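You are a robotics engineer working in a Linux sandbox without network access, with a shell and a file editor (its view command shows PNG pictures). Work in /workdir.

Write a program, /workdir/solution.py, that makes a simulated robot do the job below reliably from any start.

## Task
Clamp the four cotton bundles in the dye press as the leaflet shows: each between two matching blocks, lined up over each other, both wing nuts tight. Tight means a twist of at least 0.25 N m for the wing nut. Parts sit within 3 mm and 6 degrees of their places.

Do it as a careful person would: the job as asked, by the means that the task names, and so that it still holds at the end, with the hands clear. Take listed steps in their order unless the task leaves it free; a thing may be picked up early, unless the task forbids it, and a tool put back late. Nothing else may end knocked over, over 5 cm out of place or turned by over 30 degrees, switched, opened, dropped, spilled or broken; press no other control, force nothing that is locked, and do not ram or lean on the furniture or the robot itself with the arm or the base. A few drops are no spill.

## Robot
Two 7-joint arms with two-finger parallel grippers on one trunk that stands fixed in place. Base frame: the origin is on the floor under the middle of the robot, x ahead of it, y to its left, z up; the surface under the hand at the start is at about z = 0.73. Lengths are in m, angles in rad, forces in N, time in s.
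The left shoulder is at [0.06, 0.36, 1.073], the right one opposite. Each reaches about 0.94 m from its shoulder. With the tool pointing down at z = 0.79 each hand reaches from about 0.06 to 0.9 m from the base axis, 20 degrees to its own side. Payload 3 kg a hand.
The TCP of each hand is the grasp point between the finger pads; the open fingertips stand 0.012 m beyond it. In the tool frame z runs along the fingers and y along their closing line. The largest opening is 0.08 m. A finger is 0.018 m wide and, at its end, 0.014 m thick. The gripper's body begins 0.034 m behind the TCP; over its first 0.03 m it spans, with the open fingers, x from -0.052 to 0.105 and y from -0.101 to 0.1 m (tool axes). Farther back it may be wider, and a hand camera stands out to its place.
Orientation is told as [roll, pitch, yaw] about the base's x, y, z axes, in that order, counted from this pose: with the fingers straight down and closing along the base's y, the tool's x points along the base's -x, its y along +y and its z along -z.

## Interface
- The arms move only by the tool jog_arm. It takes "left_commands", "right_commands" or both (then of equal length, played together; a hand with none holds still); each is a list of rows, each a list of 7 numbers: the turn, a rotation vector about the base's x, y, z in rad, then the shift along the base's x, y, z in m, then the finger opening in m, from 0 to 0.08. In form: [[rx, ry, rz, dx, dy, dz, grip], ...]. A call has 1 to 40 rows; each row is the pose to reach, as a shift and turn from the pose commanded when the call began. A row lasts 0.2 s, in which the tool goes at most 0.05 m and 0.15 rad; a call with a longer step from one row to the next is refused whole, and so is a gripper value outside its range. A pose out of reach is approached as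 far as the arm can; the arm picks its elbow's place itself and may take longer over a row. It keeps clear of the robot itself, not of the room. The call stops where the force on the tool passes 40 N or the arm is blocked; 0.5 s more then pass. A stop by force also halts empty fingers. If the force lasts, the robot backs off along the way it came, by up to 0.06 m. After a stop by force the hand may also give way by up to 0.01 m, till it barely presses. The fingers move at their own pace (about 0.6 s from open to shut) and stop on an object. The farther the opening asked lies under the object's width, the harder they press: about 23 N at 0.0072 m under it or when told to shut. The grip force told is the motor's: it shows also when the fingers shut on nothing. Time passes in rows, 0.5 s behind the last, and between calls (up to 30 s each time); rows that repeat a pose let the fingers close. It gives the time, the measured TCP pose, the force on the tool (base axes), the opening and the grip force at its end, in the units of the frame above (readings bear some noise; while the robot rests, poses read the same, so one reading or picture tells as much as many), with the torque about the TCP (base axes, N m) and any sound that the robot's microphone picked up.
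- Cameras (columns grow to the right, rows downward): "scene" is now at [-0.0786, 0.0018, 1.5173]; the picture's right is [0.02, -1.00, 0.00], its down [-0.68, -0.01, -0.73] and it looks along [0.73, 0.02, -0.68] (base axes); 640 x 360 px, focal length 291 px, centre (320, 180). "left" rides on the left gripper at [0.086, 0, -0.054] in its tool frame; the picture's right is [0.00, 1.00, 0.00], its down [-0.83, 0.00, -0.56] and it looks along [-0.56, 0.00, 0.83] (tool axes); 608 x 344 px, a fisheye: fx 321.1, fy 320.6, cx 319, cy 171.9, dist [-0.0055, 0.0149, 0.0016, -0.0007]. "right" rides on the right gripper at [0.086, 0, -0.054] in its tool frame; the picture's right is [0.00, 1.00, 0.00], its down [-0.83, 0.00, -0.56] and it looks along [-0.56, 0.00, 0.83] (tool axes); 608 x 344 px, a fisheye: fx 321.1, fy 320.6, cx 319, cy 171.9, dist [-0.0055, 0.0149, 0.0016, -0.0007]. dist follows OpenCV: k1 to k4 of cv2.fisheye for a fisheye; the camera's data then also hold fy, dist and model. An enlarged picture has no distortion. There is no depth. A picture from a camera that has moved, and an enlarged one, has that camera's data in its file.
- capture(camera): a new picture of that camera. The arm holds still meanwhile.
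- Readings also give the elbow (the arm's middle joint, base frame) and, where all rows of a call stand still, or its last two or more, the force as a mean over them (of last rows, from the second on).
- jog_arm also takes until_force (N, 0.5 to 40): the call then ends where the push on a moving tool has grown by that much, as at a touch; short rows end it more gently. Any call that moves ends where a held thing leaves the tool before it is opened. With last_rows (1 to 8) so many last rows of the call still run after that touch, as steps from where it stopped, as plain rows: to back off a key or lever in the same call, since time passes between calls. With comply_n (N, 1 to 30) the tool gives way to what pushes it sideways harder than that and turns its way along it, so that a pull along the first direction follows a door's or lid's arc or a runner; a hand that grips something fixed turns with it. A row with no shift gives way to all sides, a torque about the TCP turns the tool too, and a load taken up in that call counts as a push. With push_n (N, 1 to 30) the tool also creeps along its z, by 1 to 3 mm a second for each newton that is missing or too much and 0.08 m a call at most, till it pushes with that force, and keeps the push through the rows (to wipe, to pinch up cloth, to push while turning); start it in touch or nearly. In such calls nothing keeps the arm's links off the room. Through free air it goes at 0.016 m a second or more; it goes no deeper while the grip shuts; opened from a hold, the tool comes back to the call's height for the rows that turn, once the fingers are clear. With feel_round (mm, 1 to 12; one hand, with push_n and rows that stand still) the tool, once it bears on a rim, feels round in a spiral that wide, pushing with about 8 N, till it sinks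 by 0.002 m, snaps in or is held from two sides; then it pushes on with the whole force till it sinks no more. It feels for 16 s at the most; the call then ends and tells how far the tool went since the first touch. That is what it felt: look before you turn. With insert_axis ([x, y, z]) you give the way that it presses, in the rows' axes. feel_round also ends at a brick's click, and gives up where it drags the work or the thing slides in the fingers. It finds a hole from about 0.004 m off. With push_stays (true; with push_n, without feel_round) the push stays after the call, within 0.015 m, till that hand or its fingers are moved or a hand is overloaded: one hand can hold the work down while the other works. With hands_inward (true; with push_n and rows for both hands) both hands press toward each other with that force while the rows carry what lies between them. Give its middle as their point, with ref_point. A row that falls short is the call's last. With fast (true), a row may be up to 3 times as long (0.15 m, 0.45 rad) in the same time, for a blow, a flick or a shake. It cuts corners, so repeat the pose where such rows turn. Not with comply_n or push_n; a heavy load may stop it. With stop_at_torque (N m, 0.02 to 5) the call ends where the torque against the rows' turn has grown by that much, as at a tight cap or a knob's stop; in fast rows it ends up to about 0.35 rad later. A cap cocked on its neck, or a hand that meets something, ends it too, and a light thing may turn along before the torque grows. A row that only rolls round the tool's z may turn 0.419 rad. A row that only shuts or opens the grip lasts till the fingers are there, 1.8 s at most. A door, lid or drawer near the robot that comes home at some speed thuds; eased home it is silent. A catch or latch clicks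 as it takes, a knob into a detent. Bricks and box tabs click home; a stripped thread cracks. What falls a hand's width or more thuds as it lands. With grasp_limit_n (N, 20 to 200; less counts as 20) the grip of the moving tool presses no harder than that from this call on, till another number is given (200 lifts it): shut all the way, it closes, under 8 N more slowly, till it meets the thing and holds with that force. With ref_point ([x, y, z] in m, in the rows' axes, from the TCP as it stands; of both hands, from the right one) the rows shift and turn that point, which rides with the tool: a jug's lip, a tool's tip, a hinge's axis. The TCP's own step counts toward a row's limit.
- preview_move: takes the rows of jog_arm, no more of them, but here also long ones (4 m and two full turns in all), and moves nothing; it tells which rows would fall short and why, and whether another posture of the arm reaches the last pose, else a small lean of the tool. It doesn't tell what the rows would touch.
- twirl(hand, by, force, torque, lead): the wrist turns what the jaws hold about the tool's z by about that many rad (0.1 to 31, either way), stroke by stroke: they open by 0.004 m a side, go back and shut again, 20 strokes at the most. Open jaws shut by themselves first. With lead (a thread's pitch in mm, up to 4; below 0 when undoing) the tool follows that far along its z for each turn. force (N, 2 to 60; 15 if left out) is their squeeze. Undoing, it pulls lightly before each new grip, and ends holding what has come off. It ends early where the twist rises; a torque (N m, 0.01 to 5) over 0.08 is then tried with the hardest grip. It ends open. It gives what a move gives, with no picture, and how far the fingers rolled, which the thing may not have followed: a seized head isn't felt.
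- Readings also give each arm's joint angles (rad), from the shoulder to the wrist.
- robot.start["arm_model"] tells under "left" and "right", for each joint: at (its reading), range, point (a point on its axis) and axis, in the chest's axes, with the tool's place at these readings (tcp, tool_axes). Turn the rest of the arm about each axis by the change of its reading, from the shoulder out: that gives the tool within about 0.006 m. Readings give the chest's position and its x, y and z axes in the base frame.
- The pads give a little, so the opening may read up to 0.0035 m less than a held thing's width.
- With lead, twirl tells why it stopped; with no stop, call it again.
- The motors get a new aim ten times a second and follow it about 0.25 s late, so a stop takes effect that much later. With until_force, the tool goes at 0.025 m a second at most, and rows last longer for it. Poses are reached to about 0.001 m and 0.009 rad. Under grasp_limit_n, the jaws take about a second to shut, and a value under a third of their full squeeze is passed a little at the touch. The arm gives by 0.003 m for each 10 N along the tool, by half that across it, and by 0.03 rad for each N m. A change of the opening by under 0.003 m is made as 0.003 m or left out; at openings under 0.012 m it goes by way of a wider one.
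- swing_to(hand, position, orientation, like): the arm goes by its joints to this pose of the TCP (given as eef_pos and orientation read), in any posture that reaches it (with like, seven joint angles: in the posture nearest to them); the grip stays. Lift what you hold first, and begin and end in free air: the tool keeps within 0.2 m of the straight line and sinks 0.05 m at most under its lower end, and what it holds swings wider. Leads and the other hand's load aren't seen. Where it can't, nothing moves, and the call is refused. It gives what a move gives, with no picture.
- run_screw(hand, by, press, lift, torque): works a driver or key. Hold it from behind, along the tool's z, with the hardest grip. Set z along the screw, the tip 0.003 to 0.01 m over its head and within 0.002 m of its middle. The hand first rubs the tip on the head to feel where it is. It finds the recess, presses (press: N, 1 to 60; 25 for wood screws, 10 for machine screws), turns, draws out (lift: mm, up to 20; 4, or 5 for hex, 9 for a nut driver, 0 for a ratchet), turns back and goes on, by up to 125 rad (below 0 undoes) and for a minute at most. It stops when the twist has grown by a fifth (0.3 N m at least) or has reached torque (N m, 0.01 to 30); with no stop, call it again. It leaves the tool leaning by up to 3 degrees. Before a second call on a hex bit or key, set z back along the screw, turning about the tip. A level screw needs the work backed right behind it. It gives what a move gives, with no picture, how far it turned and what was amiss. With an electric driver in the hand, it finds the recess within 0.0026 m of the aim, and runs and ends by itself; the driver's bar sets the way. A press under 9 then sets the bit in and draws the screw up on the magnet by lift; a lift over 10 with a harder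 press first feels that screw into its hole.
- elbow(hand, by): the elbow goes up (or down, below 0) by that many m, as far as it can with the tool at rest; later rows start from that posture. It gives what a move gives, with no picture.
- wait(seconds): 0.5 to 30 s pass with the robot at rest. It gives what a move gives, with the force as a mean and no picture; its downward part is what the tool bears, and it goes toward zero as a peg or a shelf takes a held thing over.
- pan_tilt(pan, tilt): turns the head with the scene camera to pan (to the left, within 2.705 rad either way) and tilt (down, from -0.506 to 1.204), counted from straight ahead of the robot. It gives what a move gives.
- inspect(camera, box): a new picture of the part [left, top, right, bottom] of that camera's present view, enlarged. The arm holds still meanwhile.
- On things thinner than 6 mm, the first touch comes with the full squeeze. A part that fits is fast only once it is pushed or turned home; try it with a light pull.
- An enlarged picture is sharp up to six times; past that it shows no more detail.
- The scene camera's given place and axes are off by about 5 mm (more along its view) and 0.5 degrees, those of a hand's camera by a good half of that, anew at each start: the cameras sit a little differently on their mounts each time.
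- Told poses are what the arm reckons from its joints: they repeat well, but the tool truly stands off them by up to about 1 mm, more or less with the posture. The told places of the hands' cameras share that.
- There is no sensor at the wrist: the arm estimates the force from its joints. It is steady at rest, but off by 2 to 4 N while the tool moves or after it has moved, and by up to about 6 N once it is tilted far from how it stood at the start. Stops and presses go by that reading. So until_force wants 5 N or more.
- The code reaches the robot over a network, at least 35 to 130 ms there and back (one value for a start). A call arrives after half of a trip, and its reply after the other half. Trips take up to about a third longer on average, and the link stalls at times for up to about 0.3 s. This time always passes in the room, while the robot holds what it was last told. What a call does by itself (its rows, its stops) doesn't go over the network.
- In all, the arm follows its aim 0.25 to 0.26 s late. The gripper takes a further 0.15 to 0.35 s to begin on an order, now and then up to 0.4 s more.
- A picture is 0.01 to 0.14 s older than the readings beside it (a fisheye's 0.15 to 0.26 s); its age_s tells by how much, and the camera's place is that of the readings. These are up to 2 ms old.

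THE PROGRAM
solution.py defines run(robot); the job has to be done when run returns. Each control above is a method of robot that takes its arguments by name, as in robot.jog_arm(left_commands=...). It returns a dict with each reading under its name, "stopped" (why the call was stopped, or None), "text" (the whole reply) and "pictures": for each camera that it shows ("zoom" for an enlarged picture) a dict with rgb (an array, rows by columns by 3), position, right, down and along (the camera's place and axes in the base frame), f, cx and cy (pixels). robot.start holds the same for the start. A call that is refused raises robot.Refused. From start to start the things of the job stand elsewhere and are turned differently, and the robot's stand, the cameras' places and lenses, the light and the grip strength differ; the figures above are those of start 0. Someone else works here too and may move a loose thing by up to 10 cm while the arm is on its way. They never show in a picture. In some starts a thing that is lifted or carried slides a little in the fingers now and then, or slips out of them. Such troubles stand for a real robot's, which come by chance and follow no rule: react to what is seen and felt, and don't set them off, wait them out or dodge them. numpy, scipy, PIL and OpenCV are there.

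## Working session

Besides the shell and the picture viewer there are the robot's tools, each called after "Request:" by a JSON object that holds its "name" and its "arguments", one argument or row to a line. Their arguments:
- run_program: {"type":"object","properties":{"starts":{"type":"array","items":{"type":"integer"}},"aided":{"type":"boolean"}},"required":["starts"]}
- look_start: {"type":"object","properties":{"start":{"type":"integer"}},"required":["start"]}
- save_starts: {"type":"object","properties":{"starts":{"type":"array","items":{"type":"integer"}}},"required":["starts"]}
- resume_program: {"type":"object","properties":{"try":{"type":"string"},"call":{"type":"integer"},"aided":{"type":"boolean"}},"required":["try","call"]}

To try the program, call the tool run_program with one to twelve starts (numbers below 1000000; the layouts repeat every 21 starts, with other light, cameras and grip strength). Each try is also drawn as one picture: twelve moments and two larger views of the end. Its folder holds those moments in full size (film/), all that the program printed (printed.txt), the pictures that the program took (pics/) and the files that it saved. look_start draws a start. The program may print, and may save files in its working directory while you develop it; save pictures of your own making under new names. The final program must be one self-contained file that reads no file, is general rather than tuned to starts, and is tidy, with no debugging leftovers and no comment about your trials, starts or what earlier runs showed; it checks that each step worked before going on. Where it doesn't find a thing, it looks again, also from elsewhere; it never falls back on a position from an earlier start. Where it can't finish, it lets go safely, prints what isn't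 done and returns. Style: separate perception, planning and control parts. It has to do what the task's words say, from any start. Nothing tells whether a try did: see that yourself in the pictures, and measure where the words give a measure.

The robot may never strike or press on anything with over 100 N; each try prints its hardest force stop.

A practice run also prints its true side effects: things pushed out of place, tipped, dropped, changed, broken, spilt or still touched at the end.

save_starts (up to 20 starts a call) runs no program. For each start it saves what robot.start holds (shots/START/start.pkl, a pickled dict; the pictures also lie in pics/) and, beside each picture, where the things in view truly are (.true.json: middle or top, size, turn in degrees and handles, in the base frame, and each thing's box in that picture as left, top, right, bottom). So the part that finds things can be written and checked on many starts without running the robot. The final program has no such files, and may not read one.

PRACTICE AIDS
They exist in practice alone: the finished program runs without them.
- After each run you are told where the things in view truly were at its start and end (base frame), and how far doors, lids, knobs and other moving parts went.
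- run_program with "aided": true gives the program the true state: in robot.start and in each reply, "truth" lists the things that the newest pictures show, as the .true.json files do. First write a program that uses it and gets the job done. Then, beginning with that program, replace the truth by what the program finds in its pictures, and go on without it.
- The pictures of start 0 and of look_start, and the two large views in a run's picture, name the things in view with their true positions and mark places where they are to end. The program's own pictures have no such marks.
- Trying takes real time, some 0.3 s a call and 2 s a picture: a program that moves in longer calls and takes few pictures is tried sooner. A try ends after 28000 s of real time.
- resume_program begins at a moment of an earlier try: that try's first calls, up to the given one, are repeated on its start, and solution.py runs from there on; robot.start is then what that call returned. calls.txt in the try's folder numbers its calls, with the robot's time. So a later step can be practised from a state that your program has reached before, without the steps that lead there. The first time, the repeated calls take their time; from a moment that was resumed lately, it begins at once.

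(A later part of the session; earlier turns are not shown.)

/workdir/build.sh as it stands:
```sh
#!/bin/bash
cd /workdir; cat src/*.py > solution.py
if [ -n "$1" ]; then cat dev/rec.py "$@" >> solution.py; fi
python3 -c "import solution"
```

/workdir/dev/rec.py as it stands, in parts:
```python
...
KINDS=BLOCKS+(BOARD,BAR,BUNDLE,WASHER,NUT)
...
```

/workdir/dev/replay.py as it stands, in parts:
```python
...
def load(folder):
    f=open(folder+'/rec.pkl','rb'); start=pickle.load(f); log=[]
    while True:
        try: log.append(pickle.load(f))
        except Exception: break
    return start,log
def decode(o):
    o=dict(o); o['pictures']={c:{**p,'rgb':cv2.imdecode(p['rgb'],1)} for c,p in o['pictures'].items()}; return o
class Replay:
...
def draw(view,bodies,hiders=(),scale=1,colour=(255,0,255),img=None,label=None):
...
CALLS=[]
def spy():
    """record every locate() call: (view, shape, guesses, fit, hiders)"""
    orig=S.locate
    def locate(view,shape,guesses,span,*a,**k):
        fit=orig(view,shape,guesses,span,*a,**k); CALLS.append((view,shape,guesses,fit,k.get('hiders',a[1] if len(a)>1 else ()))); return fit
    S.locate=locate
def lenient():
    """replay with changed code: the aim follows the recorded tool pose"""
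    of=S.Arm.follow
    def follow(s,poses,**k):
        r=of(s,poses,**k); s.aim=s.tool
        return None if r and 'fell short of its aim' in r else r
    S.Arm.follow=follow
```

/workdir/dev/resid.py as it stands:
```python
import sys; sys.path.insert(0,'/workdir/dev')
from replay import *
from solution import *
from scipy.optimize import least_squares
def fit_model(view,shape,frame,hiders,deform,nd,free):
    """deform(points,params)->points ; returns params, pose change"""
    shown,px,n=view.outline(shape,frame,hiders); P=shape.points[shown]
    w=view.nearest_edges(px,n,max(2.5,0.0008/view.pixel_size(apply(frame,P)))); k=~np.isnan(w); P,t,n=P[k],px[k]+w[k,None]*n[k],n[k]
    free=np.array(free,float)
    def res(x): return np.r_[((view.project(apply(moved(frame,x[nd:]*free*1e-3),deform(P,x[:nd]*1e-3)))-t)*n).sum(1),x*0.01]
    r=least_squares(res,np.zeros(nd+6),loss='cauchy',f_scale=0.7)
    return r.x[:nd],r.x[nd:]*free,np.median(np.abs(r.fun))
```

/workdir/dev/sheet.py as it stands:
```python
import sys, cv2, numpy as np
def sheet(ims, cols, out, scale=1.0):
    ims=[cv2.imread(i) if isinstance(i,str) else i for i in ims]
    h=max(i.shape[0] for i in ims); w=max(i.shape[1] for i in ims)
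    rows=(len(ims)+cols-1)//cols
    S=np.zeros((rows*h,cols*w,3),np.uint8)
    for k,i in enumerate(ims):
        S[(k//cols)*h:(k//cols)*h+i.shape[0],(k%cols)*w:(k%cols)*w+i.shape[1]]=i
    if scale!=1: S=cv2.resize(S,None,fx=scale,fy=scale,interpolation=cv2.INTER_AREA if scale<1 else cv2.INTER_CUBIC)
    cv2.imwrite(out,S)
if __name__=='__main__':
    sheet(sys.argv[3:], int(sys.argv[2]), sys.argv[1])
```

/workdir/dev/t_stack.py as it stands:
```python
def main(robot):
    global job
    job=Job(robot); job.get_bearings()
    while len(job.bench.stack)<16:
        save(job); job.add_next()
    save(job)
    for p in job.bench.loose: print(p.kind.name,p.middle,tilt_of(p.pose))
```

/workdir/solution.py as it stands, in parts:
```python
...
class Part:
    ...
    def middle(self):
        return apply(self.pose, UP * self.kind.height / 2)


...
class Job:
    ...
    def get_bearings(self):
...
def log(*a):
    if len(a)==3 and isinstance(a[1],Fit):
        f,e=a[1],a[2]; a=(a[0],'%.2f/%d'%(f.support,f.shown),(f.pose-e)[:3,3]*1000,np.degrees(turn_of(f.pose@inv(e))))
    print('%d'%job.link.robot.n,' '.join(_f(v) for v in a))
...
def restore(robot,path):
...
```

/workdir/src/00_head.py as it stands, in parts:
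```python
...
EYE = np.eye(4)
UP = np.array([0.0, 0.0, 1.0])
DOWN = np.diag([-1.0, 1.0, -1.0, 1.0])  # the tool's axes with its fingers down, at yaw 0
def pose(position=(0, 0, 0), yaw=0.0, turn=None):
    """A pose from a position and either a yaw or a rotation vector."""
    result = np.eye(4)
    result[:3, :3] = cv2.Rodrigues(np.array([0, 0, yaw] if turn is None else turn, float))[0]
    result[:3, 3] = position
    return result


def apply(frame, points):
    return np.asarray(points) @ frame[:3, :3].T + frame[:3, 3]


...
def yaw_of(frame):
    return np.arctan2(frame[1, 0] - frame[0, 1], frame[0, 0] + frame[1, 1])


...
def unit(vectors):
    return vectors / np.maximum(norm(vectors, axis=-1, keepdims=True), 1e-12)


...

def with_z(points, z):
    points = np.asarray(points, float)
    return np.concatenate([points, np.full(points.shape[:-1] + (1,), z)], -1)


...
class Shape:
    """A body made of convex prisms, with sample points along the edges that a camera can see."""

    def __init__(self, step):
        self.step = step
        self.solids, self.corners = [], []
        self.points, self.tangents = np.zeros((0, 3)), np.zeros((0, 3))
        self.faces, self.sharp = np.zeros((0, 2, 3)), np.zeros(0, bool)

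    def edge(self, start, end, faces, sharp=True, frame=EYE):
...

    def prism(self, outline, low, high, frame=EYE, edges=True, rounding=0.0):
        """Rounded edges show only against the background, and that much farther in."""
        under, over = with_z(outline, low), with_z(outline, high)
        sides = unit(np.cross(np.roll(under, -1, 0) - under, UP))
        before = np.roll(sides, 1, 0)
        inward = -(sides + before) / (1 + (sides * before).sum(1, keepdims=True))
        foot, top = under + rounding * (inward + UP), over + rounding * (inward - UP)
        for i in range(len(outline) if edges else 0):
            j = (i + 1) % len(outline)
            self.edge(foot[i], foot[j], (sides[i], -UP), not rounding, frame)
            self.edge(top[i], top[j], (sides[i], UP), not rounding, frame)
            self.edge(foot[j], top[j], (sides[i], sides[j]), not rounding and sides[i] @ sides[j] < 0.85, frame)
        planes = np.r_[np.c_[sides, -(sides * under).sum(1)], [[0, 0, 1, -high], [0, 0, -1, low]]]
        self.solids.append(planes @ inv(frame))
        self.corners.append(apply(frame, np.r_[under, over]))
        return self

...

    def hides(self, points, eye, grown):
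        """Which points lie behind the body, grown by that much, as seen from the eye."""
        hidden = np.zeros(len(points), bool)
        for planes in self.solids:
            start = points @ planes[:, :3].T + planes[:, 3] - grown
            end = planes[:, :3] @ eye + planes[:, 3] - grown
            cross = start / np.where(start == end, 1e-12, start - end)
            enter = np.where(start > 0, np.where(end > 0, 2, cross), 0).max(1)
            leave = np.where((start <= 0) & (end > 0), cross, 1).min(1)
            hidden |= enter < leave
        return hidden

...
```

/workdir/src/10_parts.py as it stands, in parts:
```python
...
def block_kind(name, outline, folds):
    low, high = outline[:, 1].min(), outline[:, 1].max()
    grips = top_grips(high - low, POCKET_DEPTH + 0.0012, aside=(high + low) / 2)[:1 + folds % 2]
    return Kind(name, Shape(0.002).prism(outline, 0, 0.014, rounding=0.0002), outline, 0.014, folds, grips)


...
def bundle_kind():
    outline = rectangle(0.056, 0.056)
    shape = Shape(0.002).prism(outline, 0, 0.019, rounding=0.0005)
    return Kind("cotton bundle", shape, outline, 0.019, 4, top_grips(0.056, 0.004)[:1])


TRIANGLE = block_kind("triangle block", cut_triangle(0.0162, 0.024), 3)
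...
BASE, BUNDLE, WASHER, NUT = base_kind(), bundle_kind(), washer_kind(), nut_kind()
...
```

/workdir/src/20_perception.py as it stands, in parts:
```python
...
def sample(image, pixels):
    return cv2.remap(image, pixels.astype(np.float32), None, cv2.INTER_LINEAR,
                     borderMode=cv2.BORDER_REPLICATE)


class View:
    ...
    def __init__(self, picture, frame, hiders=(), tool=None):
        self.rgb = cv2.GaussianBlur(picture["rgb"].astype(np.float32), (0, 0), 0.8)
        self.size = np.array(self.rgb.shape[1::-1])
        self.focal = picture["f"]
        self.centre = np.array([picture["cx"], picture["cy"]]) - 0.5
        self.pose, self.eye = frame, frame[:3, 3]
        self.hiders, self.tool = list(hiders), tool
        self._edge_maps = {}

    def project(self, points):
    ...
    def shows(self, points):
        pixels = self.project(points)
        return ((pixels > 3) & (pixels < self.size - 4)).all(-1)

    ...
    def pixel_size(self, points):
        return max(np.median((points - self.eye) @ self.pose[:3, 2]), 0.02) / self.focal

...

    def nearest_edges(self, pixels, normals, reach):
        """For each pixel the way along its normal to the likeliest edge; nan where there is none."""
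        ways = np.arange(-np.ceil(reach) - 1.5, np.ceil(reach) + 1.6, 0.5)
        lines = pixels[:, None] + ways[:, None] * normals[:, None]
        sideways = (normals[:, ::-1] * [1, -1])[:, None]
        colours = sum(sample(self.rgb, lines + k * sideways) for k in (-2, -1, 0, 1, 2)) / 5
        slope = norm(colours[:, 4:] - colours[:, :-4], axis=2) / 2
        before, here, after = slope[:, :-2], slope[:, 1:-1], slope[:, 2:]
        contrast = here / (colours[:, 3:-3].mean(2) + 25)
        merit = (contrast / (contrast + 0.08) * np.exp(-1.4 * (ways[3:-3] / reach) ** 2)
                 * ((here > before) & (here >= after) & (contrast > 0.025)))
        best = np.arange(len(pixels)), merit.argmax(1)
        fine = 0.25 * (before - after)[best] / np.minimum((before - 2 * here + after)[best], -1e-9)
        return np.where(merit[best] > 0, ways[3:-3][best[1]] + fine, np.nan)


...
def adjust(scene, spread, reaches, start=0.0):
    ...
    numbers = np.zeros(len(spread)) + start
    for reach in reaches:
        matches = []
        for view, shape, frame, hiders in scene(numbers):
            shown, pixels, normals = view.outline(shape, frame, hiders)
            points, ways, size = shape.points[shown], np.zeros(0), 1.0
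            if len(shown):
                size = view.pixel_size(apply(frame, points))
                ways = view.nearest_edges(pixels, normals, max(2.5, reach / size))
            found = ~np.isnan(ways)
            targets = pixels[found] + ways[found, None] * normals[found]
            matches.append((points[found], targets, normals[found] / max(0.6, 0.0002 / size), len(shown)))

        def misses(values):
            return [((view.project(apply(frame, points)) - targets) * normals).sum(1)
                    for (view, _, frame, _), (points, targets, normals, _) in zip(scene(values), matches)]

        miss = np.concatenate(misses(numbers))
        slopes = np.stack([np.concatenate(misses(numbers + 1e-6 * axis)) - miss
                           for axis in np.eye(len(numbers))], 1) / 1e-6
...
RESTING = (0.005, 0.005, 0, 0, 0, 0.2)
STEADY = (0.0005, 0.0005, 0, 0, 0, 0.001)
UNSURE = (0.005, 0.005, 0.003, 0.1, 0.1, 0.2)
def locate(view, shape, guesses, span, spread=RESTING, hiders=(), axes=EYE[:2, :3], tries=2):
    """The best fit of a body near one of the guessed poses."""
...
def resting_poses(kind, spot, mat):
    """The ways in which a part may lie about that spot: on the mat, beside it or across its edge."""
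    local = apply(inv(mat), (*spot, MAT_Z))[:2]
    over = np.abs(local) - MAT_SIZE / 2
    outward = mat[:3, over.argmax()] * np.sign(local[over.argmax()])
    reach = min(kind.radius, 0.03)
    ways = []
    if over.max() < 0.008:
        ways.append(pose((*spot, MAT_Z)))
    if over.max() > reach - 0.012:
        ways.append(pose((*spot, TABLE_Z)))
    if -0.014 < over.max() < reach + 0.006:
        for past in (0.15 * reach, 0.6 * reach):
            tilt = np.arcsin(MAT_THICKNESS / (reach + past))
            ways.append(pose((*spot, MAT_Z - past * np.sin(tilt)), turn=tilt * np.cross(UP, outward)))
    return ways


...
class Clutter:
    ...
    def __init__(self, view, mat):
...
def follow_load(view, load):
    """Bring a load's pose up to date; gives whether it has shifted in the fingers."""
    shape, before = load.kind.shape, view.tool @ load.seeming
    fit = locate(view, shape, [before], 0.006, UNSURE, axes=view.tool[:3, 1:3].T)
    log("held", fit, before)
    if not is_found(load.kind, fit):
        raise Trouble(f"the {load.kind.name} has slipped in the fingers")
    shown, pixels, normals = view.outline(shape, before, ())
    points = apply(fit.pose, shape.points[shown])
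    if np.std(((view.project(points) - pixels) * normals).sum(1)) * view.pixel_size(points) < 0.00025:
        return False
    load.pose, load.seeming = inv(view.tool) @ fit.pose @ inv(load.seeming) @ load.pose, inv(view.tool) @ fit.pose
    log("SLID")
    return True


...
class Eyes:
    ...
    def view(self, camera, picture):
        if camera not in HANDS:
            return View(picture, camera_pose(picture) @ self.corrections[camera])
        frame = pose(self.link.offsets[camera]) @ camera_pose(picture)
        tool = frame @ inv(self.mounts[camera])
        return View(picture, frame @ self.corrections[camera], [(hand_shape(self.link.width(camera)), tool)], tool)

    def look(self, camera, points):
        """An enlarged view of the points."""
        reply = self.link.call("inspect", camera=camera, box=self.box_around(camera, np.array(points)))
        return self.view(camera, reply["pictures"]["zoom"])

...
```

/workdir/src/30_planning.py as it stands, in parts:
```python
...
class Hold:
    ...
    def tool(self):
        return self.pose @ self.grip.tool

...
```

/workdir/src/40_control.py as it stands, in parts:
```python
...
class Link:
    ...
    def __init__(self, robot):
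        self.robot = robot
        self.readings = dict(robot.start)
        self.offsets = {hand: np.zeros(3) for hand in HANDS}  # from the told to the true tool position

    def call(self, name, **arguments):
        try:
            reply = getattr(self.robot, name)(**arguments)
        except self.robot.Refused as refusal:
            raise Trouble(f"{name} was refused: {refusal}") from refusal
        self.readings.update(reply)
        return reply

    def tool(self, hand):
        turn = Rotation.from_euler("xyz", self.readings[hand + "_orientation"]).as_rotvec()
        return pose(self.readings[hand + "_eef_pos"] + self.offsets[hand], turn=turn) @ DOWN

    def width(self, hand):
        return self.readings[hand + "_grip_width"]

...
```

Request:
{"name": "run_program", "arguments": {
  "starts": [8],
  "aided": true
}}

```text
start 8: the program crashed; ended at 83 s after 69 calls; force stops 0; side effects: none; picture: runs/012_start8/film.png
truly, at the start (base frame, m): press base middle [0.717, -0.037, 0.817], turned -89.0 degrees; middle board middle [0.774, 0.264, 0.745], turned -89.0 degrees; clamp bar middle [0.78, -0.336, 0.746], turned -89.0 degrees; triangle block middle [0.588, 0.211, 0.746], turned -89.0 degrees; triangle block middle [0.679, 0.132, 0.746], turned -119.0 degrees; cotton bundle middle [0.585, -0.278, 0.748], turned -95.0 degrees; hexagon block middle [0.673, 0.368, 0.746], turned -64.0 degrees; hexagon block middle [0.584, 0.289, 0.746], turned -94.0 degrees; cotton bundle middle [0.586, -0.378, 0.748], turned -91.0 degrees; round block middle [0.675, 0.212, 0.746], turned -39.0 degrees; round block middle [0.585, 0.133, 0.746], turned -69.0 degrees; cotton bundle middle [0.68, -0.277, 0.748], turned -87.0 degrees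; square block middle [0.583, 0.367, 0.746], turned -14.0 degrees; square block middle [0.674, 0.29, 0.746], turned -44.0 degrees; cotton bundle middle [0.681, -0.377, 0.748], turned -83.0 degrees; thick washer middle [0.538, -0.18, 0.743], turned -136.0 degrees
truly, at the end (base frame, m): press base middle [0.717, -0.037, 0.817], turned -89.0 degrees; middle board middle [0.774, 0.264, 0.745], turned -89.0 degrees; clamp bar middle [0.78, -0.336, 0.746], turned -89.0 degrees; triangle block middle [0.721, 0.005, 0.767], turned -90.0 degrees; triangle block middle [0.679, 0.132, 0.746], turned -119.0 degrees; cotton bundle middle [0.585, -0.278, 0.748], turned -95.0 degrees; hexagon block middle [0.673, 0.368, 0.746], turned -64.0 degrees; hexagon block middle [0.718, -0.078, 0.767], turned -89.0 degrees; cotton bundle middle [0.586, -0.378, 0.748], turned -91.0 degrees; round block middle [0.675, 0.212, 0.746], turned -39.0 degrees; round block middle [0.585, 0.133, 0.746], turned -69.0 degrees; cotton bundle middle [0.68, -0.277, 0.748], turned -87.0 degrees; square block middle [0.583, 0.367, 0.746], turned -14.0 degrees; square block middle [0.674, 0.29, 0.746], turned -44.0 degrees; cotton bundle middle [0.681, -0.377, 0.748], turned -83.0 degrees; thick washer middle [0.538, -0.18, 0.743], turned -136.0 degrees
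34 == 0 triangle block
36 seen 1.00/77 [-0.8 -0.4 0.0] [-0.0 -0.0 -1.0]
39 width -0.8
40 seen 0.98/52 [-0.3 0.4 -0.0] [0.0 0.0 1.1]
40 seen 0.96/52 [0.1 1.1 -0.8] [1.4 -0.7 -0.8]
44 held 0.96/51 [0.1 -0.3 0.2] [-0.7 0.4 -0.3]
44 press 1.00/88 [-0.6 0.0 -0.0] [-0.0 -0.0 -0.0]
46 held 1.00/51 [0.2 -0.9 0.6] [-1.1 0.5 -0.2]
46 press 0.98/62 [-0.5 -0.6 -0.0] [-0.0 0.0 0.0]
48 touch True 0.2 [-0.7 0.3 -1.3]
51 seen 1.00/51 [0.7 -0.6 0.8] [1.3 -1.4 -1.1]
51 == 1 hexagon block
54 seen 1.00/72 [-0.7 0.2 -0.0] [0.0 0.0 -0.6]
57 width -0.6
58 seen 0.91/55 [0.6 -0.8 -0.0] [0.0 0.0 -0.9]
58 seen 1.00/56 [0.0 0.9 0.7] [1.5 -0.1 0.6]
62 held 1.00/56 [0.1 0.0 0.1] [0.0 -0.2 0.3]
62 press 1.00/88 [0.8 1.0 -0.0] [0.0 -0.0 -0.0]
64 held 1.00/56 [0.0 0.1 0.0] [0.1 0.1 0.3]
64 press 0.97/63 [0.3 0.3 -0.0] [0.0 -0.0 0.0]
66 touch True -0.1 [-0.2 0.0 -1.5]
69 seen 1.00/42 [0.9 0.1 0.6] [-1.3 -0.2 1.4]
69 == 2 cotton bundle
Traceback (most recent call last):
  File "solution.py", line 1344, in run
    try: main(Rec(robot))
         ~~~~^^^^^^^^^^^^
  File "solution.py", line 1379, in main
    save(job); job.add_next()
               ~~~~~~~~~~~~^^
  File "solution.py", line 1319, in add_next
    self.mount(best_transfer(parts, [bench.press @ step.pose], bench))
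    ~~~~~~~~~~^^^^^^^^^^^^^^^^^^^^^^^^^^^^^^^^^^^^^^^^^^^^^^^^^^^^^^^^
  File "solution.py", line 1267, in mount
    bench, kind = self.bench, transfer.part.kind
                              ^^^^^^^^^^^^^
AttributeError: 'NoneType' object has no attribute 'part'
```

```bash
cd /workdir && cat >> dev/replay.py <<'E'
def state(folder,n):
    R=Replay(folder); job=S.restore(R,f'{folder}/state_{n}.pkl'); S.job=job; R.n=n
    for _,_,o in R.log[:n]:
        if not isinstance(o,str): job.link.readings.update(o)
    return job
np.set_printoptions(precision=4,suppress=True,linewidth=200)
E
python3 - <<'E'
import sys; sys.path.insert(0,'/workdir/dev')
from replay import *
from solution import *
b=state('runs/012_start8',69).bench
print([p.kind.name for p in b.loose])
E
python3 - <<'E'
import sys; sys.path.insert(0,'/workdir/dev')
from replay import *
spy(); R=Replay('runs/012_start8',stop=34); job=S.Job(R)
of=S.fit_blob
def fb(view,blob,kind,mat,hiders):
    f=of(view,blob,kind,mat,hiders)
    if f.support>0.6: print('  ',np.round(blob.middle[:2],3),'r%.0f l%.0f'%(blob.radius*1e3,blob.length*1e3),kind.name[:6],'sup %.2f n %d'%(f.support,f.shown))
    return f
S.fit_blob=fb
job.get_bearings()
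E
```

```text
['clamp bar', 'middle board', 'hexagon block', 'square block', 'square block', 'round block', 'round block', 'triangle block', 'washer', 'washer', 'wing nut', 'wing nut']
   [ 0.736 -0.044] r58 l191 press  sup 1.00 n 523
   [ 0.79 -0.34] r38 l216 clamp  sup 0.99 n 357
   [0.783 0.269] r37 l217 middle sup 0.92 n 446
   [0.783 0.269] r37 l217 clamp  sup 0.73 n 357
   [0.682 0.373] r23 l19 hexago sup 1.00 n 72
   [0.682 0.373] r23 l19 round  sup 0.72 n 25
   [0.591 0.372] r22 l17 square sup 1.00 n 90
   [0.683 0.294] r22 l18 square sup 1.00 n 90
   [0.592 0.293] r21 l22 hexago sup 1.00 n 65
   [0.684 0.215] r21 l21 round  sup 1.00 n 25
   [0.594 0.135] r21 l21 round  sup 1.00 n 25
   [0.591 0.215] r20 l16 triang sup 1.00 n 77
   [0.684 0.137] r19 l19 triang sup 0.92 n 77
   [ 0.534 -0.02 ] r11 l10 washer sup 0.93 n 90
   [ 0.54  -0.181] r10 l11 washer sup 0.97 n 90
   [ 0.612 -0.043] r7 l22 wing n sup 0.87 n 159
   [ 0.609 -0.165] r7 l26 wing n sup 0.88 n 171
```

```bash
cd /workdir && python3 - <<'E'
p='src/00_head.py'; s=open(p).read()
a=s.index('    def prism('); b=s.index('        planes = np.r_[np.c_[sides')
s=s[:a]+'''    def prism(self, outline, low, high, frame=EYE, edges=True, rounding=0.0):
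        """Rounded edges show only against the background, and that much farther in."""
        outline, low, high = grown(outline, -rounding), low + rounding, high - rounding
        under, over, sides = with_z(outline, low), with_z(outline, high), with_z(outward(outline), 0)
        for i in range(len(outline) if edges else 0):
            j = (i + 1) % len(outline)
            self.edge(under[i], under[j], (sides[i], -UP), not rounding, frame)
            self.edge(over[i], over[j], (sides[i], UP), not rounding, frame)
            self.edge(under[j], over[j], (sides[i], sides[j]), not rounding and sides[i] @ sides[j] < 0.85, frame)
'''+s[b:]
s=s.replace('''def with_z(''','''def outward(outline):
    """The outer normals of an outline that runs counterclockwise."""
    return unit(np.roll(outline, -1, 0) - outline)[:, ::-1] * [1, -1]


def grown(outline, margin):
    after, before = outward(outline), np.roll(outward(outline), 1, 0)
    return outline + margin * (after + before) / (1 + (after * before).sum(1, keepdims=True))


def with_z(''')
s=s.replace("def hides(self, points, eye, grown):","def hides(self, points, eye, margin):").replace("planes[:, 3] - grown","planes[:, 3] - margin")
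open(p,'w').write(s)
E
sed -i 's/outward = mat/away = mat/; s/np.cross(UP, outward)/np.cross(UP, away)/' src/20_perception.py; sed -i 's/outward/ahead/g' src/30_planning.py
./build.sh dev/t_stack.py; cat > /tmp/h.py <<'E'
import sys; sys.path.insert(0,'/workdir/dev')
from resid import *
job=state('runs/012_start8',34); st,log=load('runs/011_start8')
def deform(P,p):
    Q=P.copy(); Q[:,:2]-=p[0]*np.sign(P[:,:2])*(np.abs(P[:,:2])>0.0274); Q[:,2]-=p[1]*(P[:,2]>0.0184); Q[:,2]+=p[1]*(P[:,2]<0.0006); return Q
for n,(name,kw,o) in enumerate(log,1):
    if name!='inspect' or not (21<n<35 or n in (70,87,84,101)): continue
    v=job.eyes.view(kw['camera'],decode(o)['pictures']['zoom']); v.hiders=[]
    for t in o['truth']:
        if 'cotton' in t['name']:
            T=pose((*t['centre'][:2],t['foot_top_z'][0]),np.radians(t['yaw']))
            if not v.shows(apply(T,BUNDLE.shape.points)).all(): continue
            f=locate(v,BUNDLE.shape,[T],0.004); p,x,m=fit_model(v,BUNDLE.shape,f.pose,(),deform,2,[1,1,0,0,0,1])
            print(n,kw['camera'],'%.2f'%f.support,np.round((f.pose-T)[:2,3]*1000,1),np.round(p,2),np.round(x[:2],1))
E
python3 /tmp/h.py
```

```text
22 scene 1.00 [ 0.7 -0.1] [0.17 0.29] [ 0. -0.]
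22 scene 0.98 [ 0.7 -0.1] [ 0.53 -0.11] [ 0.1 -0.1]
22 scene 1.00 [0.8 0. ] [0.17 0.27] [ 0.2 -0. ]
22 scene 0.98 [0.5 0. ] [ 0.62 -0.47] [-0.  -0.1]
23 scene 0.93 [0.1 0.1] [0.07 0.25] [ 0.1 -0. ]
23 scene 0.89 [ 0. -0.] [ 0.3  -0.03] [ 0.  -0.1]
25 scene 0.98 [-0.  0.] [-0.03  0.33] [ 0.1 -0. ]
25 scene 0.93 [-0.2 -0.1] [0.09 0.16] [ 0. -0.]
25 scene 0.96 [0. 0.] [0.06 0.2 ] [ 0.1 -0. ]
25 scene 0.91 [-0.1 -0.1] [0.24 0.04] [ 0.  -0.1]
26 scene 0.97 [0.  0.1] [-0.02  0.36] [ 0.1 -0. ]
26 scene 0.92 [-0.2 -0.1] [0.09 0.15] [ 0.1 -0. ]
26 scene 0.91 [-0.1  0. ] [ 0.2  -0.12] [-0. -0.]
26 scene 0.90 [-0.1 -0.1] [0.23 0.02] [ 0.  -0.1]
32 scene 0.94 [0.1 0.2] [-0.01  0.37] [ 0.1 -0. ]
33 scene 0.96 [0.1 0.1] [-0.03  0.39] [ 0.1 -0. ]
33 scene 0.93 [-0.1  0.1] [ 0.15 -0.01] [ 0. -0.]
70 right 0.91 [-0.4 -0.7] [-0.34  0.77] [ 0. -0.]
84 right 0.80 [0.5 0.1] [-0.38  0.48] [0.1 0.1]
87 right 0.90 [-0.3  0.7] [-0.38  0.81] [-0. -0.]
101 right 0.76 [-0.2 -0.2] [-0.34  0.81] [0. 0.]
```

```bash
cd /workdir && sed -i 's/prism(outline, 0, 0.019, rounding=0.0005)/prism(outline, 0.0008, 0.0182, rounding=0.0003)/' src/10_parts.py && ./build.sh dev/t_stack.py
```

```text
(no output)
```

Request:
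{"name": "run_program", "arguments": {
  "starts": [8],
  "aided": true
}}

```text
start 8: the program crashed; ended at 80 s after 64 calls; force stops 0; side effects: dp hexagon high is still touched; picture: runs/013_start8/film.png
truly, at the start (base frame, m): press base middle [0.717, -0.037, 0.817], turned -89.0 degrees; middle board middle [0.774, 0.264, 0.745], turned -89.0 degrees; clamp bar middle [0.78, -0.336, 0.746], turned -89.0 degrees; triangle block middle [0.588, 0.211, 0.746], turned -89.0 degrees; triangle block middle [0.679, 0.132, 0.746], turned -119.0 degrees; cotton bundle middle [0.585, -0.278, 0.748], turned -95.0 degrees; hexagon block middle [0.673, 0.368, 0.746], turned -64.0 degrees; hexagon block middle [0.584, 0.289, 0.746], turned -94.0 degrees; cotton bundle middle [0.586, -0.378, 0.748], turned -91.0 degrees; round block middle [0.675, 0.212, 0.746], turned -39.0 degrees; round block middle [0.585, 0.133, 0.746], turned -69.0 degrees; cotton bundle middle [0.68, -0.277, 0.748], turned -87.0 degrees; square block middle [0.583, 0.367, 0.746], turned -14.0 degrees; square block middle [0.674, 0.29, 0.746], turned -44.0 degrees; cotton bundle middle [0.681, -0.377, 0.748], turned -83.0 degrees; thick washer middle [0.538, -0.18, 0.743], turned -136.0 degrees
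truly, at the end (base frame, m): press base middle [0.717, -0.037, 0.817], turned -89.0 degrees; middle board middle [0.774, 0.264, 0.745], turned -89.0 degrees; clamp bar middle [0.78, -0.336, 0.746], turned -89.0 degrees; triangle block middle [0.721, 0.005, 0.767], turned -90.0 degrees; triangle block middle [0.679, 0.132, 0.746], turned -119.0 degrees; cotton bundle middle [0.585, -0.278, 0.748], turned -95.0 degrees; hexagon block middle [0.673, 0.368, 0.746], turned -64.0 degrees; hexagon block middle [0.718, -0.078, 0.78], turned -89.0 degrees; cotton bundle middle [0.586, -0.378, 0.748], turned -91.0 degrees; round block middle [0.675, 0.212, 0.746], turned -39.0 degrees; round block middle [0.585, 0.133, 0.746], turned -69.0 degrees; cotton bundle middle [0.68, -0.277, 0.748], turned -87.0 degrees; square block middle [0.583, 0.367, 0.746], turned -14.0 degrees; square block middle [0.674, 0.29, 0.746], turned -44.0 degrees; cotton bundle middle [0.681, -0.377, 0.748], turned -83.0 degrees; thick washer middle [0.538, -0.18, 0.743], turned -136.0 degrees
34 == 0 triangle block
36 seen 0.93/83 [-1.1 -0.3 -0.0] [-0.0 -0.0 -0.3]
39 width -0.8
40 seen 0.98/58 [-0.3 -0.3 -0.0] [-0.0 -0.0 0.5]
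40 seen 1.00/58 [0.1 1.0 -0.7] [1.1 -1.0 -0.8]
44 held 0.97/58 [0.2 -0.2 0.1] [-0.5 0.3 -0.4]
44 press 1.00/87 [-0.3 -0.4 -0.0] [-0.0 -0.0 0.0]
46 held 1.00/57 [0.2 -1.0 0.7] [-1.2 0.7 0.0]
46 press 1.00/64 [-0.6 -0.4 -0.0] [-0.0 0.0 0.0]
48 touch True 0.2 [-0.3 -0.7 -0.5]
51 seen 0.98/55 [0.8 -0.8 0.8] [1.4 -1.1 -0.8]
51 == 1 hexagon block
54 seen 0.94/86 [-0.2 -0.4 0.0] [0.0 0.0 -0.6]
57 width -0.8
58 seen 0.89/62 [0.4 -1.3 0.0] [-0.0 0.0 -0.4]
58 seen 1.00/64 [0.0 1.3 1.0] [1.3 -0.2 0.4]
62 held 1.00/64 [0.0 -0.0 0.0] [0.0 -0.3 0.2]
62 press 1.00/86 [1.1 0.6 0.0] [-0.0 -0.0 0.0]
64 held 1.00/64 [0.0 0.0 0.0] [0.0 0.0 0.2]
64 press 0.42/62 [-0.4 1.0 -0.0] [0.0 0.0 0.0]
Traceback (most recent call last):
  File "solution.py", line 1351, in run
    try: main(Rec(robot))
         ~~~~^^^^^^^^^^^^
  File "solution.py", line 1386, in main
    save(job); job.add_next()
               ~~~~~~~~~~~~^^
  File "solution.py", line 1326, in add_next
    self.mount(best_transfer(parts, [bench.press @ step.pose], bench))
    ~~~~~~~~~~^^^^^^^^^^^^^^^^^^^^^^^^^^^^^^^^^^^^^^^^^^^^^^^^^^^^^^^^
  File "solution.py", line 1306, in mount
    bench.press = follow_press(view, landmark, bench, [held])
                  ~~~~~~~~~~~~^^^^^^^^^^^^^^^^^^^^^^^^^^^^^^^
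  File "solution.py", line 788, in follow_press
    raise Trouble("the press isn't where it was")
<run_path>.Trouble: the press isn't where it was
```

```bash
cd /workdir && cat > /tmp/h.py <<'E'
import sys; sys.path.insert(0,'/workdir/dev')
from resid import *
for d,ns in (('runs/013_start8',(8,10,14,16,44,46,51,62,64)),('runs/012_start8',(8,10,14,16,44,46,51,62,64,69)),('runs/011_start8',(8,10,14,16,43,45,50,60,62,67,84,101,117,134,136))):
    job=state('runs/013_start8',34); st,log=load(d); print(d,job.link.offsets)
    for n in ns:
        name,kw,o=log[n-1]; h=kw['camera']
        r=next(l[2] for l in log[n::-1] if l[0]=='jog_arm' and l is not log[n]) if n<len(log) else log[n-2][2]
        job.link.readings.update(r)
        v=job.eyes.view(h,decode(o)['pictures']['zoom'])
        hid=[(k.shape,pose((*t['centre'][:2],t['foot_top_z'][0]),np.radians(t['yaw']))@pose((0,-0.0039*(k is TRIANGLE),0))) for t in o['truth'] for k in KINDS if k.name==t['name'] and t['foot_top_z'][0]>0.75]
        f=locate(v,BASE.shape,[job.bench.press],0.003,(.003,.003,.003,0,0,.003),hid)
        print(n,h,'%.2f'%f.support,np.round((f.pose-job.bench.press)[:3,3]*1000,1),'cam h %.0f'%((v.eye[2]-0.765)*1000),'yaw %.1f'%yaw_of(v.tool@DOWN),'f',v.focal,np.round(r[h+'_joint angles'],1))
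E
python3 /tmp/h.py
```

```text
runs/013_start8 {'left': array([-0.    , -0.0002,  0.0001]), 'right': array([0.    , 0.0001, 0.    ])}
8 left 0.97 [ 0.1 -0.  -0.1] cam h 299 yaw -1.7 f 576.9 [ 0.5  0.7  0.   1.1 -0.   1.3 -1.3]
10 left 0.97 [-0.1  0.   0.1] cam h 299 yaw -0.1 f 516.9 [ 0.7  0.6 -0.2  1.4  0.1  1.2  0.4]
14 right 0.94 [ 0.1 -0.2  0. ] cam h 300 yaw 1.6 f 582.3 [ 0.3  0.6  0.1  1.4 -0.   1.2 -1.3]
16 right 0.95 [-0.2  0.2  0. ] cam h 299 yaw 0.1 f 519.6 [ 0.6  0.4 -0.1  1.6  0.1  1.1  0.4]
44 left 1.00 [-0.3 -0.3 -0.1] cam h 105 yaw 1.6 f 766.3 [ 0.6  1.  -0.1  1.3  0.1  0.9  2. ]
46 left 1.00 [-0.8 -0.7 -0.1] cam h 78 yaw 1.6 f 775.9 [ 0.6  1.  -0.1  1.2  0.1  0.9  2. ]
51 left 0.98 [-0.3 -0.3  0.1] cam h 106 yaw 1.6 f 612.2 [ 0.6  1.  -0.1  1.3  0.1  0.9  2. ]
62 left 1.00 [ 0.3 -0.2  0.1] cam h 106 yaw -1.6 f 765.4 [ 0.5  1.2  0.3  0.9 -0.3  1.1 -0.9]
64 left 1.00 [-0.2  0.  -0.8] cam h 79 yaw -1.6 f 767.5 [ 0.5  1.2  0.3  0.9 -0.3  1.1 -0.9]
runs/012_start8 {'left': array([-0.    , -0.0002,  0.0001]), 'right': array([0.    , 0.0001, 0.    ])}
8 left 0.95 [ 1.1 -0.2  0.6] cam h 298 yaw -1.8 f 576.4 [ 0.5  0.7  0.   1.1 -0.   1.3 -1.3]
10 left 0.97 [-0.1  0.1 -0. ] cam h 299 yaw -0.1 f 515.5 [ 0.7  0.6 -0.2  1.4  0.1  1.2  0.4]
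14 right 0.95 [ 0.5 -0.4  1.1] cam h 299 yaw 1.7 f 580.1 [ 0.3  0.6  0.1  1.4 -0.   1.2 -1.3]
16 right 0.96 [-0.   0.1 -0.2] cam h 299 yaw 0.1 f 517.6 [ 0.6  0.4 -0.1  1.6  0.1  1.1  0.4]
44 left 1.00 [-0.3 -0.2 -0.1] cam h 106 yaw 1.6 f 766.7 [ 0.6  1.  -0.1  1.3  0.1  0.9  2. ]
46 left 1.00 [-0.7 -0.8 -0. ] cam h 79 yaw 1.6 f 776.8 [ 0.6  1.  -0.1  1.2  0.1  0.9  2. ]
51 left 0.99 [-0.4 -0.4  0.5] cam h 106 yaw 1.6 f 614.6 [ 0.6  1.  -0.1  1.3  0.1  0.9  2. ]
62 left 1.00 [-0.1 -0.1 -0.1] cam h 106 yaw -1.6 f 752.7 [ 0.5  1.2  0.3  0.9 -0.3  1.1 -0.9]
64 left 1.00 [ 0.1  0.  -0.1] cam h 79 yaw -1.6 f 757.3 [ 0.5  1.2  0.3  0.9 -0.3  1.1 -0.9]
69 left 0.97 [ 0.3 -0.6  0. ] cam h 106 yaw -1.6 f 596.3 [ 0.5  1.2  0.3  0.9 -0.3  1.1 -0.9]
runs/011_start8 {'left': array([-0.    , -0.0002,  0.0001]), 'right': array([0.    , 0.0001, 0.    ])}
8 left 0.96 [ 1.2 -0.5  1.7] cam h 299 yaw -1.8 f 576.4 [ 0.5  0.7  0.   1.1 -0.   1.3 -1.3]
10 left 0.97 [ 0.2 -0.2  0.1] cam h 299 yaw -0.1 f 513.5 [ 0.7  0.6 -0.2  1.4  0.1  1.2  0.4]
14 right 0.93 [ 0.2 -0.1 -0.2] cam h 299 yaw 1.6 f 578.4 [ 0.3  0.6  0.1  1.4 -0.   1.2 -1.3]
16 right 0.96 [0.2 0.2 0.1] cam h 299 yaw 0.0 f 517.6 [ 0.6  0.4 -0.1  1.6  0.1  1.1  0.4]
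43 right 1.00 [-0.2 -0.1 -0.1] cam h 107 yaw 1.6 f 766.3 [ 0.5  1.  -0.1  1.2  0.   0.9 -1.1]
45 right 0.98 [-0.5 -1.  -0.4] cam h 74 yaw 1.6 f 775.9 [ 0.5  1.  -0.   1.2  0.1  0.9 -1.1]
50 right 0.98 [-0.  -0.1 -0. ] cam h 106 yaw 1.6 f 617.2 [ 0.5  1.  -0.   1.2  0.   1.  -1.1]
60 left 1.00 [ 0.2 -0.1  0.1] cam h 105 yaw -1.6 f 749.0 [ 0.8  1.2 -0.3  0.9  0.3  1.1 -1.1]
62 left 0.97 [-0.1  0.5 -1.3] cam h 78 yaw -1.6 f 767.1 [ 0.7  1.3 -0.3  0.8  0.3  1.1 -1.1]
67 left 0.97 [ 0.2 -0.8  0.7] cam h 111 yaw -1.6 f 633.5 [ 0.7  1.2 -0.3  0.8  0.3  1.2 -1.1]
84 right 0.98 [ 0.   0.2 -0.1] cam h 120 yaw 1.6 f 478.5 [ 0.6  0.9 -0.1  1.2  0.1  1.  -1.1]
101 right 0.95 [ 0.1 -0.7 -0.7] cam h 120 yaw -1.6 f 477.5 [ 0.9  0.9 -0.6  1.5  0.6  0.9  1.7]
117 right 0.97 [0.1 0.2 0.1] cam h 140 yaw 1.6 f 626.2 [ 0.6  0.9 -0.1  1.2  0.1  1.  -1.1]
134 left 0.98 [ 0.3 -0.2 -0.2] cam h 136 yaw -1.6 f 599.0 [ 0.8  1.1 -0.4  0.9  0.4  1.1 -1.1]
136 left 0.98 [ 0.6 -0.5  0.4] cam h 215 yaw -1.6 f 496.2 [ 0.8  0.9 -0.4  1.1  0.4  1.2 -1.2]
```

```bash
cd /workdir && python3 - <<'E'
p='src/20_perception.py'; s=open(p).read()
s=s.replace('''        """An enlarged view of the points."""
''','''        """An enlarged view of the points."""
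        self.link.come_to_rest()
''')
s=s.replace("STEADY = (0.0005, 0.0005, 0, 0, 0, 0.001)","STEADY = (0.0005, 0.0005, 0.0003, 0, 0, 0.001)")
open(p,'w').write(s)
p='src/40_control.py'; s=open(p).read()
s=s.replace('''        self.readings.update(reply)
        return reply
''','''        self.readings.update(reply)
        self.moved = name == "jog_arm"
        return reply

    def come_to_rest(self):
        """Pictures are older than the readings beside them, so the arm has to have stood for a while."""
        if self.moved:
            self.call("wait", seconds=0.6)
''')
s=s.replace("        self.readings = dict(robot.start)\n","        self.readings, self.moved = dict(robot.start), False\n")
open(p,'w').write(s)
E
./build.sh dev/t_stack.py
```

```text
(no output)
```

Request:
{"name": "run_program", "arguments": {
  "starts": [8],
  "aided": true
}}

```text
start 8: the program crashed; ended at 148 s after 116 calls; force stops 0; side effects: dp cloth1 is still touched; picture: runs/014_start8/film.png
truly, at the start (base frame, m): press base middle [0.717, -0.037, 0.817], turned -89.0 degrees; middle board middle [0.774, 0.264, 0.745], turned -89.0 degrees; clamp bar middle [0.78, -0.336, 0.746], turned -89.0 degrees; triangle block middle [0.588, 0.211, 0.746], turned -89.0 degrees; triangle block middle [0.679, 0.132, 0.746], turned -119.0 degrees; cotton bundle middle [0.585, -0.278, 0.748], turned -95.0 degrees; hexagon block middle [0.673, 0.368, 0.746], turned -64.0 degrees; hexagon block middle [0.584, 0.289, 0.746], turned -94.0 degrees; cotton bundle middle [0.586, -0.378, 0.748], turned -91.0 degrees; round block middle [0.675, 0.212, 0.746], turned -39.0 degrees; round block middle [0.585, 0.133, 0.746], turned -69.0 degrees; cotton bundle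 middle [0.68, -0.277, 0.748], turned -87.0 degrees; square block middle [0.583, 0.367, 0.746], turned -14.0 degrees; square block middle [0.674, 0.29, 0.746], turned -44.0 degrees; cotton bundle middle [0.681, -0.377, 0.748], turned -83.0 degrees; thick washer middle [0.538, -0.18, 0.743], turned -136.0 degrees
truly, at the end (base frame, m): press base middle [0.717, -0.037, 0.817], turned -89.0 degrees; middle board middle [0.774, 0.264, 0.745], turned -89.0 degrees; clamp bar middle [0.78, -0.336, 0.746], turned -89.0 degrees; triangle block middle [0.721, 0.005, 0.767], turned -90.0 degrees; triangle block middle [0.679, 0.132, 0.746], turned -119.0 degrees; cotton bundle middle [0.585, -0.278, 0.748], turned -95.0 degrees; hexagon block middle [0.673, 0.368, 0.746], turned -64.0 degrees; hexagon block middle [0.718, -0.078, 0.767], turned -89.0 degrees; cotton bundle middle [0.586, -0.378, 0.748], turned -91.0 degrees; round block middle [0.675, 0.212, 0.746], turned -39.0 degrees; round block middle [0.585, 0.133, 0.746], turned -69.0 degrees; cotton bundle middle [0.717, 0.005, 0.784], turned -89.0 degrees; square block middle [0.583, 0.367, 0.746], turned -14.0 degrees; square block middle [0.674, 0.29, 0.746], turned -44.0 degrees; cotton bundle middle [0.681, -0.377, 0.748], turned -83.0 degrees; thick washer middle [0.538, -0.18, 0.743], turned -136.0 degrees
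39 == 0 triangle block
42 seen 0.99/83 [-0.8 -0.9 0.0] [-0.0 -0.0 -0.5]
45 width -0.8
47 seen 0.98/58 [-0.3 0.5 -0.0] [-0.0 0.0 0.7]
47 seen 0.97/58 [0.2 1.0 -0.8] [1.0 -0.9 -1.0]
52 held 0.98/57 [0.2 -0.1 0.1] [-0.4 0.3 -0.4]
52 press 1.00/87 [-0.6 -0.3 -0.1] [0.0 -0.0 -0.0]
55 held 1.00/57 [0.1 -1.1 0.8] [-1.2 0.8 0.1]
55 press 1.00/65 [0.2 -0.2 0.4] [0.0 -0.0 0.0]
57 touch True -0.2 [-0.2 -0.5 -0.3]
61 seen 1.00/55 [0.5 -0.8 0.4] [1.3 -1.1 -1.0]
61 == 1 hexagon block
65 seen 1.00/86 [-0.2 -0.4 0.0] [0.0 0.0 -0.5]
68 width -0.8
70 seen 0.92/64 [0.8 -0.3 -0.0] [0.0 0.0 -0.3]
70 seen 0.98/64 [0.0 0.9 0.6] [1.4 -0.1 0.1]
75 held 0.98/63 [0.0 0.1 0.1] [0.1 -0.3 0.2]
75 press 1.00/90 [0.7 0.5 -0.3] [-0.0 -0.0 -0.0]
78 held 0.97/63 [0.0 0.1 0.1] [0.1 -0.0 0.3]
78 press 1.00/63 [-0.1 0.1 0.2] [-0.0 -0.0 -0.0]
80 touch True -0.1 [0.6 0.7 0.0]
84 seen 1.00/56 [0.7 0.8 0.1] [-0.7 -0.1 0.3]
84 == 2 cotton bundle
88 seen 0.76/128 [-0.3 -0.4 0.0] [0.0 -0.0 -0.1]
91 width -0.6
93 seen 0.62/104 [0.1 0.3 0.0] [0.0 -0.0 0.1]
93 seen 0.86/104 [-0.3 -0.9 0.8] [-0.0 0.3 0.0]
98 held 0.84/105 [-0.0 -0.6 0.1] [0.4 0.2 0.0]
98 SLID
98 press 1.00/55 [-0.4 -0.3 -0.5] [-0.0 0.0 -0.0]
101 held 0.83/106 [0.0 -0.0 0.0] [-0.1 0.1 -0.0]
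101 press 1.00/47 [0.1 0.0 0.2] [0.0 0.0 -0.0]
103 touch True 0.6 [-0.4 -0.5 0.8]
107 seen 0.87/128 [0.1 -0.8 1.2] [-0.1 0.1 0.1]
107 == 3 cotton bundle
111 seen 0.93/128 [-0.2 -0.1 0.0] [-0.0 0.0 0.1]
114 width -0.6
116 seen 0.51/104 [-0.5 -2.5 0.0] [0.0 -0.0 -0.3]
Traceback (most recent call last):
  File "solution.py", line 1358, in run
    try: main(Rec(robot))
         ~~~~^^^^^^^^^^^^
  File "solution.py", line 1393, in main
    save(job); job.add_next()
               ~~~~~~~~~~~~^^
  File "solution.py", line 1333, in add_next
    self.mount(best_transfer(parts, [bench.press @ step.pose], bench))
    ~~~~~~~~~~^^^^^^^^^^^^^^^^^^^^^^^^^^^^^^^^^^^^^^^^^^^^^^^^^^^^^^^^
  File "solution.py", line 1292, in mount
    self.take(transfer.part, transfer.take)
    ~~~~~~~~~^^^^^^^^^^^^^^^^^^^^^^^^^^^^^^
  File "solution.py", line 1274, in take
    part.pose = find_again(view, part, (), span=0.003)
                ~~~~~~~~~~^^^^^^^^^^^^^^^^^^^^^^^^^^^^
  File "solution.py", line 761, in find_again
    raise Trouble(f"the {part.kind.name} isn't where it was expected")
<run_path>.Trouble: the cotton bundle isn't where it was expected
```

```bash
cd /workdir && python3 - <<'E'
p='src/00_head.py'; s=open(p).read()
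s=s.replace('''    def __init__(self, step):
        self.step = step
''','''    def __init__(self, step, fuzz=0.0002):
        self.step, self.fuzz = step, fuzz  # between samples; how far real edges stray from them
''')
open(p,'w').write(s)
p='src/10_parts.py'; s=open(p).read()
s=s.replace("Shape(0.002).prism(outline, 0.0008","Shape(0.002, fuzz=0.0005).prism(outline, 0.0008")
s=s.replace("Shape(0.002).prism(outline, 0, 0.014","Shape(0.002, fuzz=0.00025).prism(outline, 0, 0.014")
open(p,'w').write(s)
p='src/20_perception.py'; s=open(p).read()
s=s.replace('''    def nearest_edges(self, pixels, normals, reach):
        """For each pixel the way along its normal to the likeliest edge; nan where there is none."""
''','''    def nearest_edges(self, pixels, normals, reach, coarse):
        """For each pixel the way along its normal to the likeliest edge; nan where there is none."""
        if coarse not in self._blurred:
            self._blurred[coarse] = cv2.GaussianBlur(self.rgb, (0, 0), 0.8 * np.sqrt(coarse ** 2 - 1))
        image, normals, reach = self._blurred[coarse], normals * coarse, max(2.5, reach / coarse)
''')
s=s.replace("sum(sample(self.rgb, lines + k * sideways)","sum(sample(image, lines + k * sideways)")
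s=s.replace("ways[3:-3][best[1]] + fine, np.nan)","coarse * (ways[3:-3][best[1]] + fine), np.nan)")
s=s.replace("        self._edge_maps = {}\n","        self._edge_maps, self._blurred = {}, {1: self.rgb}\n")
s=s.replace("view.nearest_edges(pixels, normals, max(2.5, reach / size))","view.nearest_edges(pixels, normals, reach / size, max(1, int(shape.fuzz / size)))")
s=s.replace("max(0.6, 0.0002 / size)","max(0.6, shape.fuzz / size)")
s=s.replace("* view.pixel_size(points) < 0.00025:","* view.pixel_size(points) < shape.fuzz:")
open(p,'w').write(s)
E
sed -i 's/view.nearest_edges(px,n,max(2.5,0.0008\/view.pixel_size(apply(frame,P))))/view.nearest_edges(px,n,0.0008\/view.pixel_size(apply(frame,P)),1)/' dev/resid.py
cat >> dev/replay.py <<'E'
MARKS={}
def rerun(folder,stop=None,quiet=False):
    """replay a run with the present code; MARKS[n] lists the locate calls made after call n"""
    lenient(); spy(); S.save=lambda j:None; R=Replay(folder,stop); ol=S.locate
    if quiet: S.log=lambda *a:None
    def loc(*a,**k):
        f=ol(*a,**k); MARKS.setdefault(R.n,[]).append(CALLS.pop()); return f
    S.locate=loc
    try: S.main(R)
    except BaseException as e: print('END',repr(e),R.n)
    return R
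def show(ns,cols=3,scale=0.7):
    ims=[]
    for n in ns:
        im=None
        for (v,sh,g,f,h),c in zip(MARKS[n],((255,0,255),(0,255,255),(255,255,0),(0,0,255))): im=draw(v,[(sh,f.pose)],h,img=im,colour=c,label=str(n))
        ims.append(im)
    sheet(ims,cols,'/tmp/s.png',scale)
E
./build.sh dev/t_stack.py; python3 -c "
import sys; sys.path.insert(0,'/workdir/dev')
from replay import *
rerun('runs/014_start8'); show((88,93,116))" | tail -22
```

```text
75 press 1.00/90 [0.7 0.5 -0.3] [-0.0 -0.0 -0.0]
78 held 0.97/63 [0.0 0.1 0.1] [0.1 -0.0 0.4]
78 press 1.00/63 [-0.1 0.1 0.2] [-0.0 -0.0 -0.0]
80 touch True -0.1 [0.6 0.7 0.0]
84 seen 1.00/56 [0.7 0.9 0.1] [-0.7 -0.1 0.3]
84 == 2 cotton bundle
88 seen 1.00/128 [-0.2 -0.3 0.0] [0.0 0.0 0.1]
91 width -0.6
93 seen 1.00/104 [-0.2 0.2 0.0] [0.0 0.0 -0.0]
93 seen 1.00/104 [-0.1 -0.6 0.7] [0.3 0.4 0.1]
98 held 0.91/105 [-0.0 -0.6 0.1] [0.2 0.3 0.0]
98 press 1.00/55 [-0.4 -0.3 -0.5] [-0.0 0.0 -0.0]
101 held 0.92/104 [-0.0 -0.6 0.2] [0.1 0.3 -0.0]
101 press 1.00/48 [0.1 0.0 0.2] [0.0 0.0 -0.0]
103 touch True 0.5 [-0.4 -0.5 0.8]
107 seen 0.96/128 [0.0 -0.6 1.0] [0.1 0.1 0.1]
107 == 3 cotton bundle
111 seen 1.00/128 [-0.2 -0.2 0.0] [-0.0 0.0 0.1]
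114 width -0.6
116 seen 1.00/104 [-0.4 -2.0 0.0] [0.0 -0.0 -0.2]
116 seen 1.00/104 [0.1 0.9 0.6] [1.3 -0.2 0.1]
END End('end of log') 116
```

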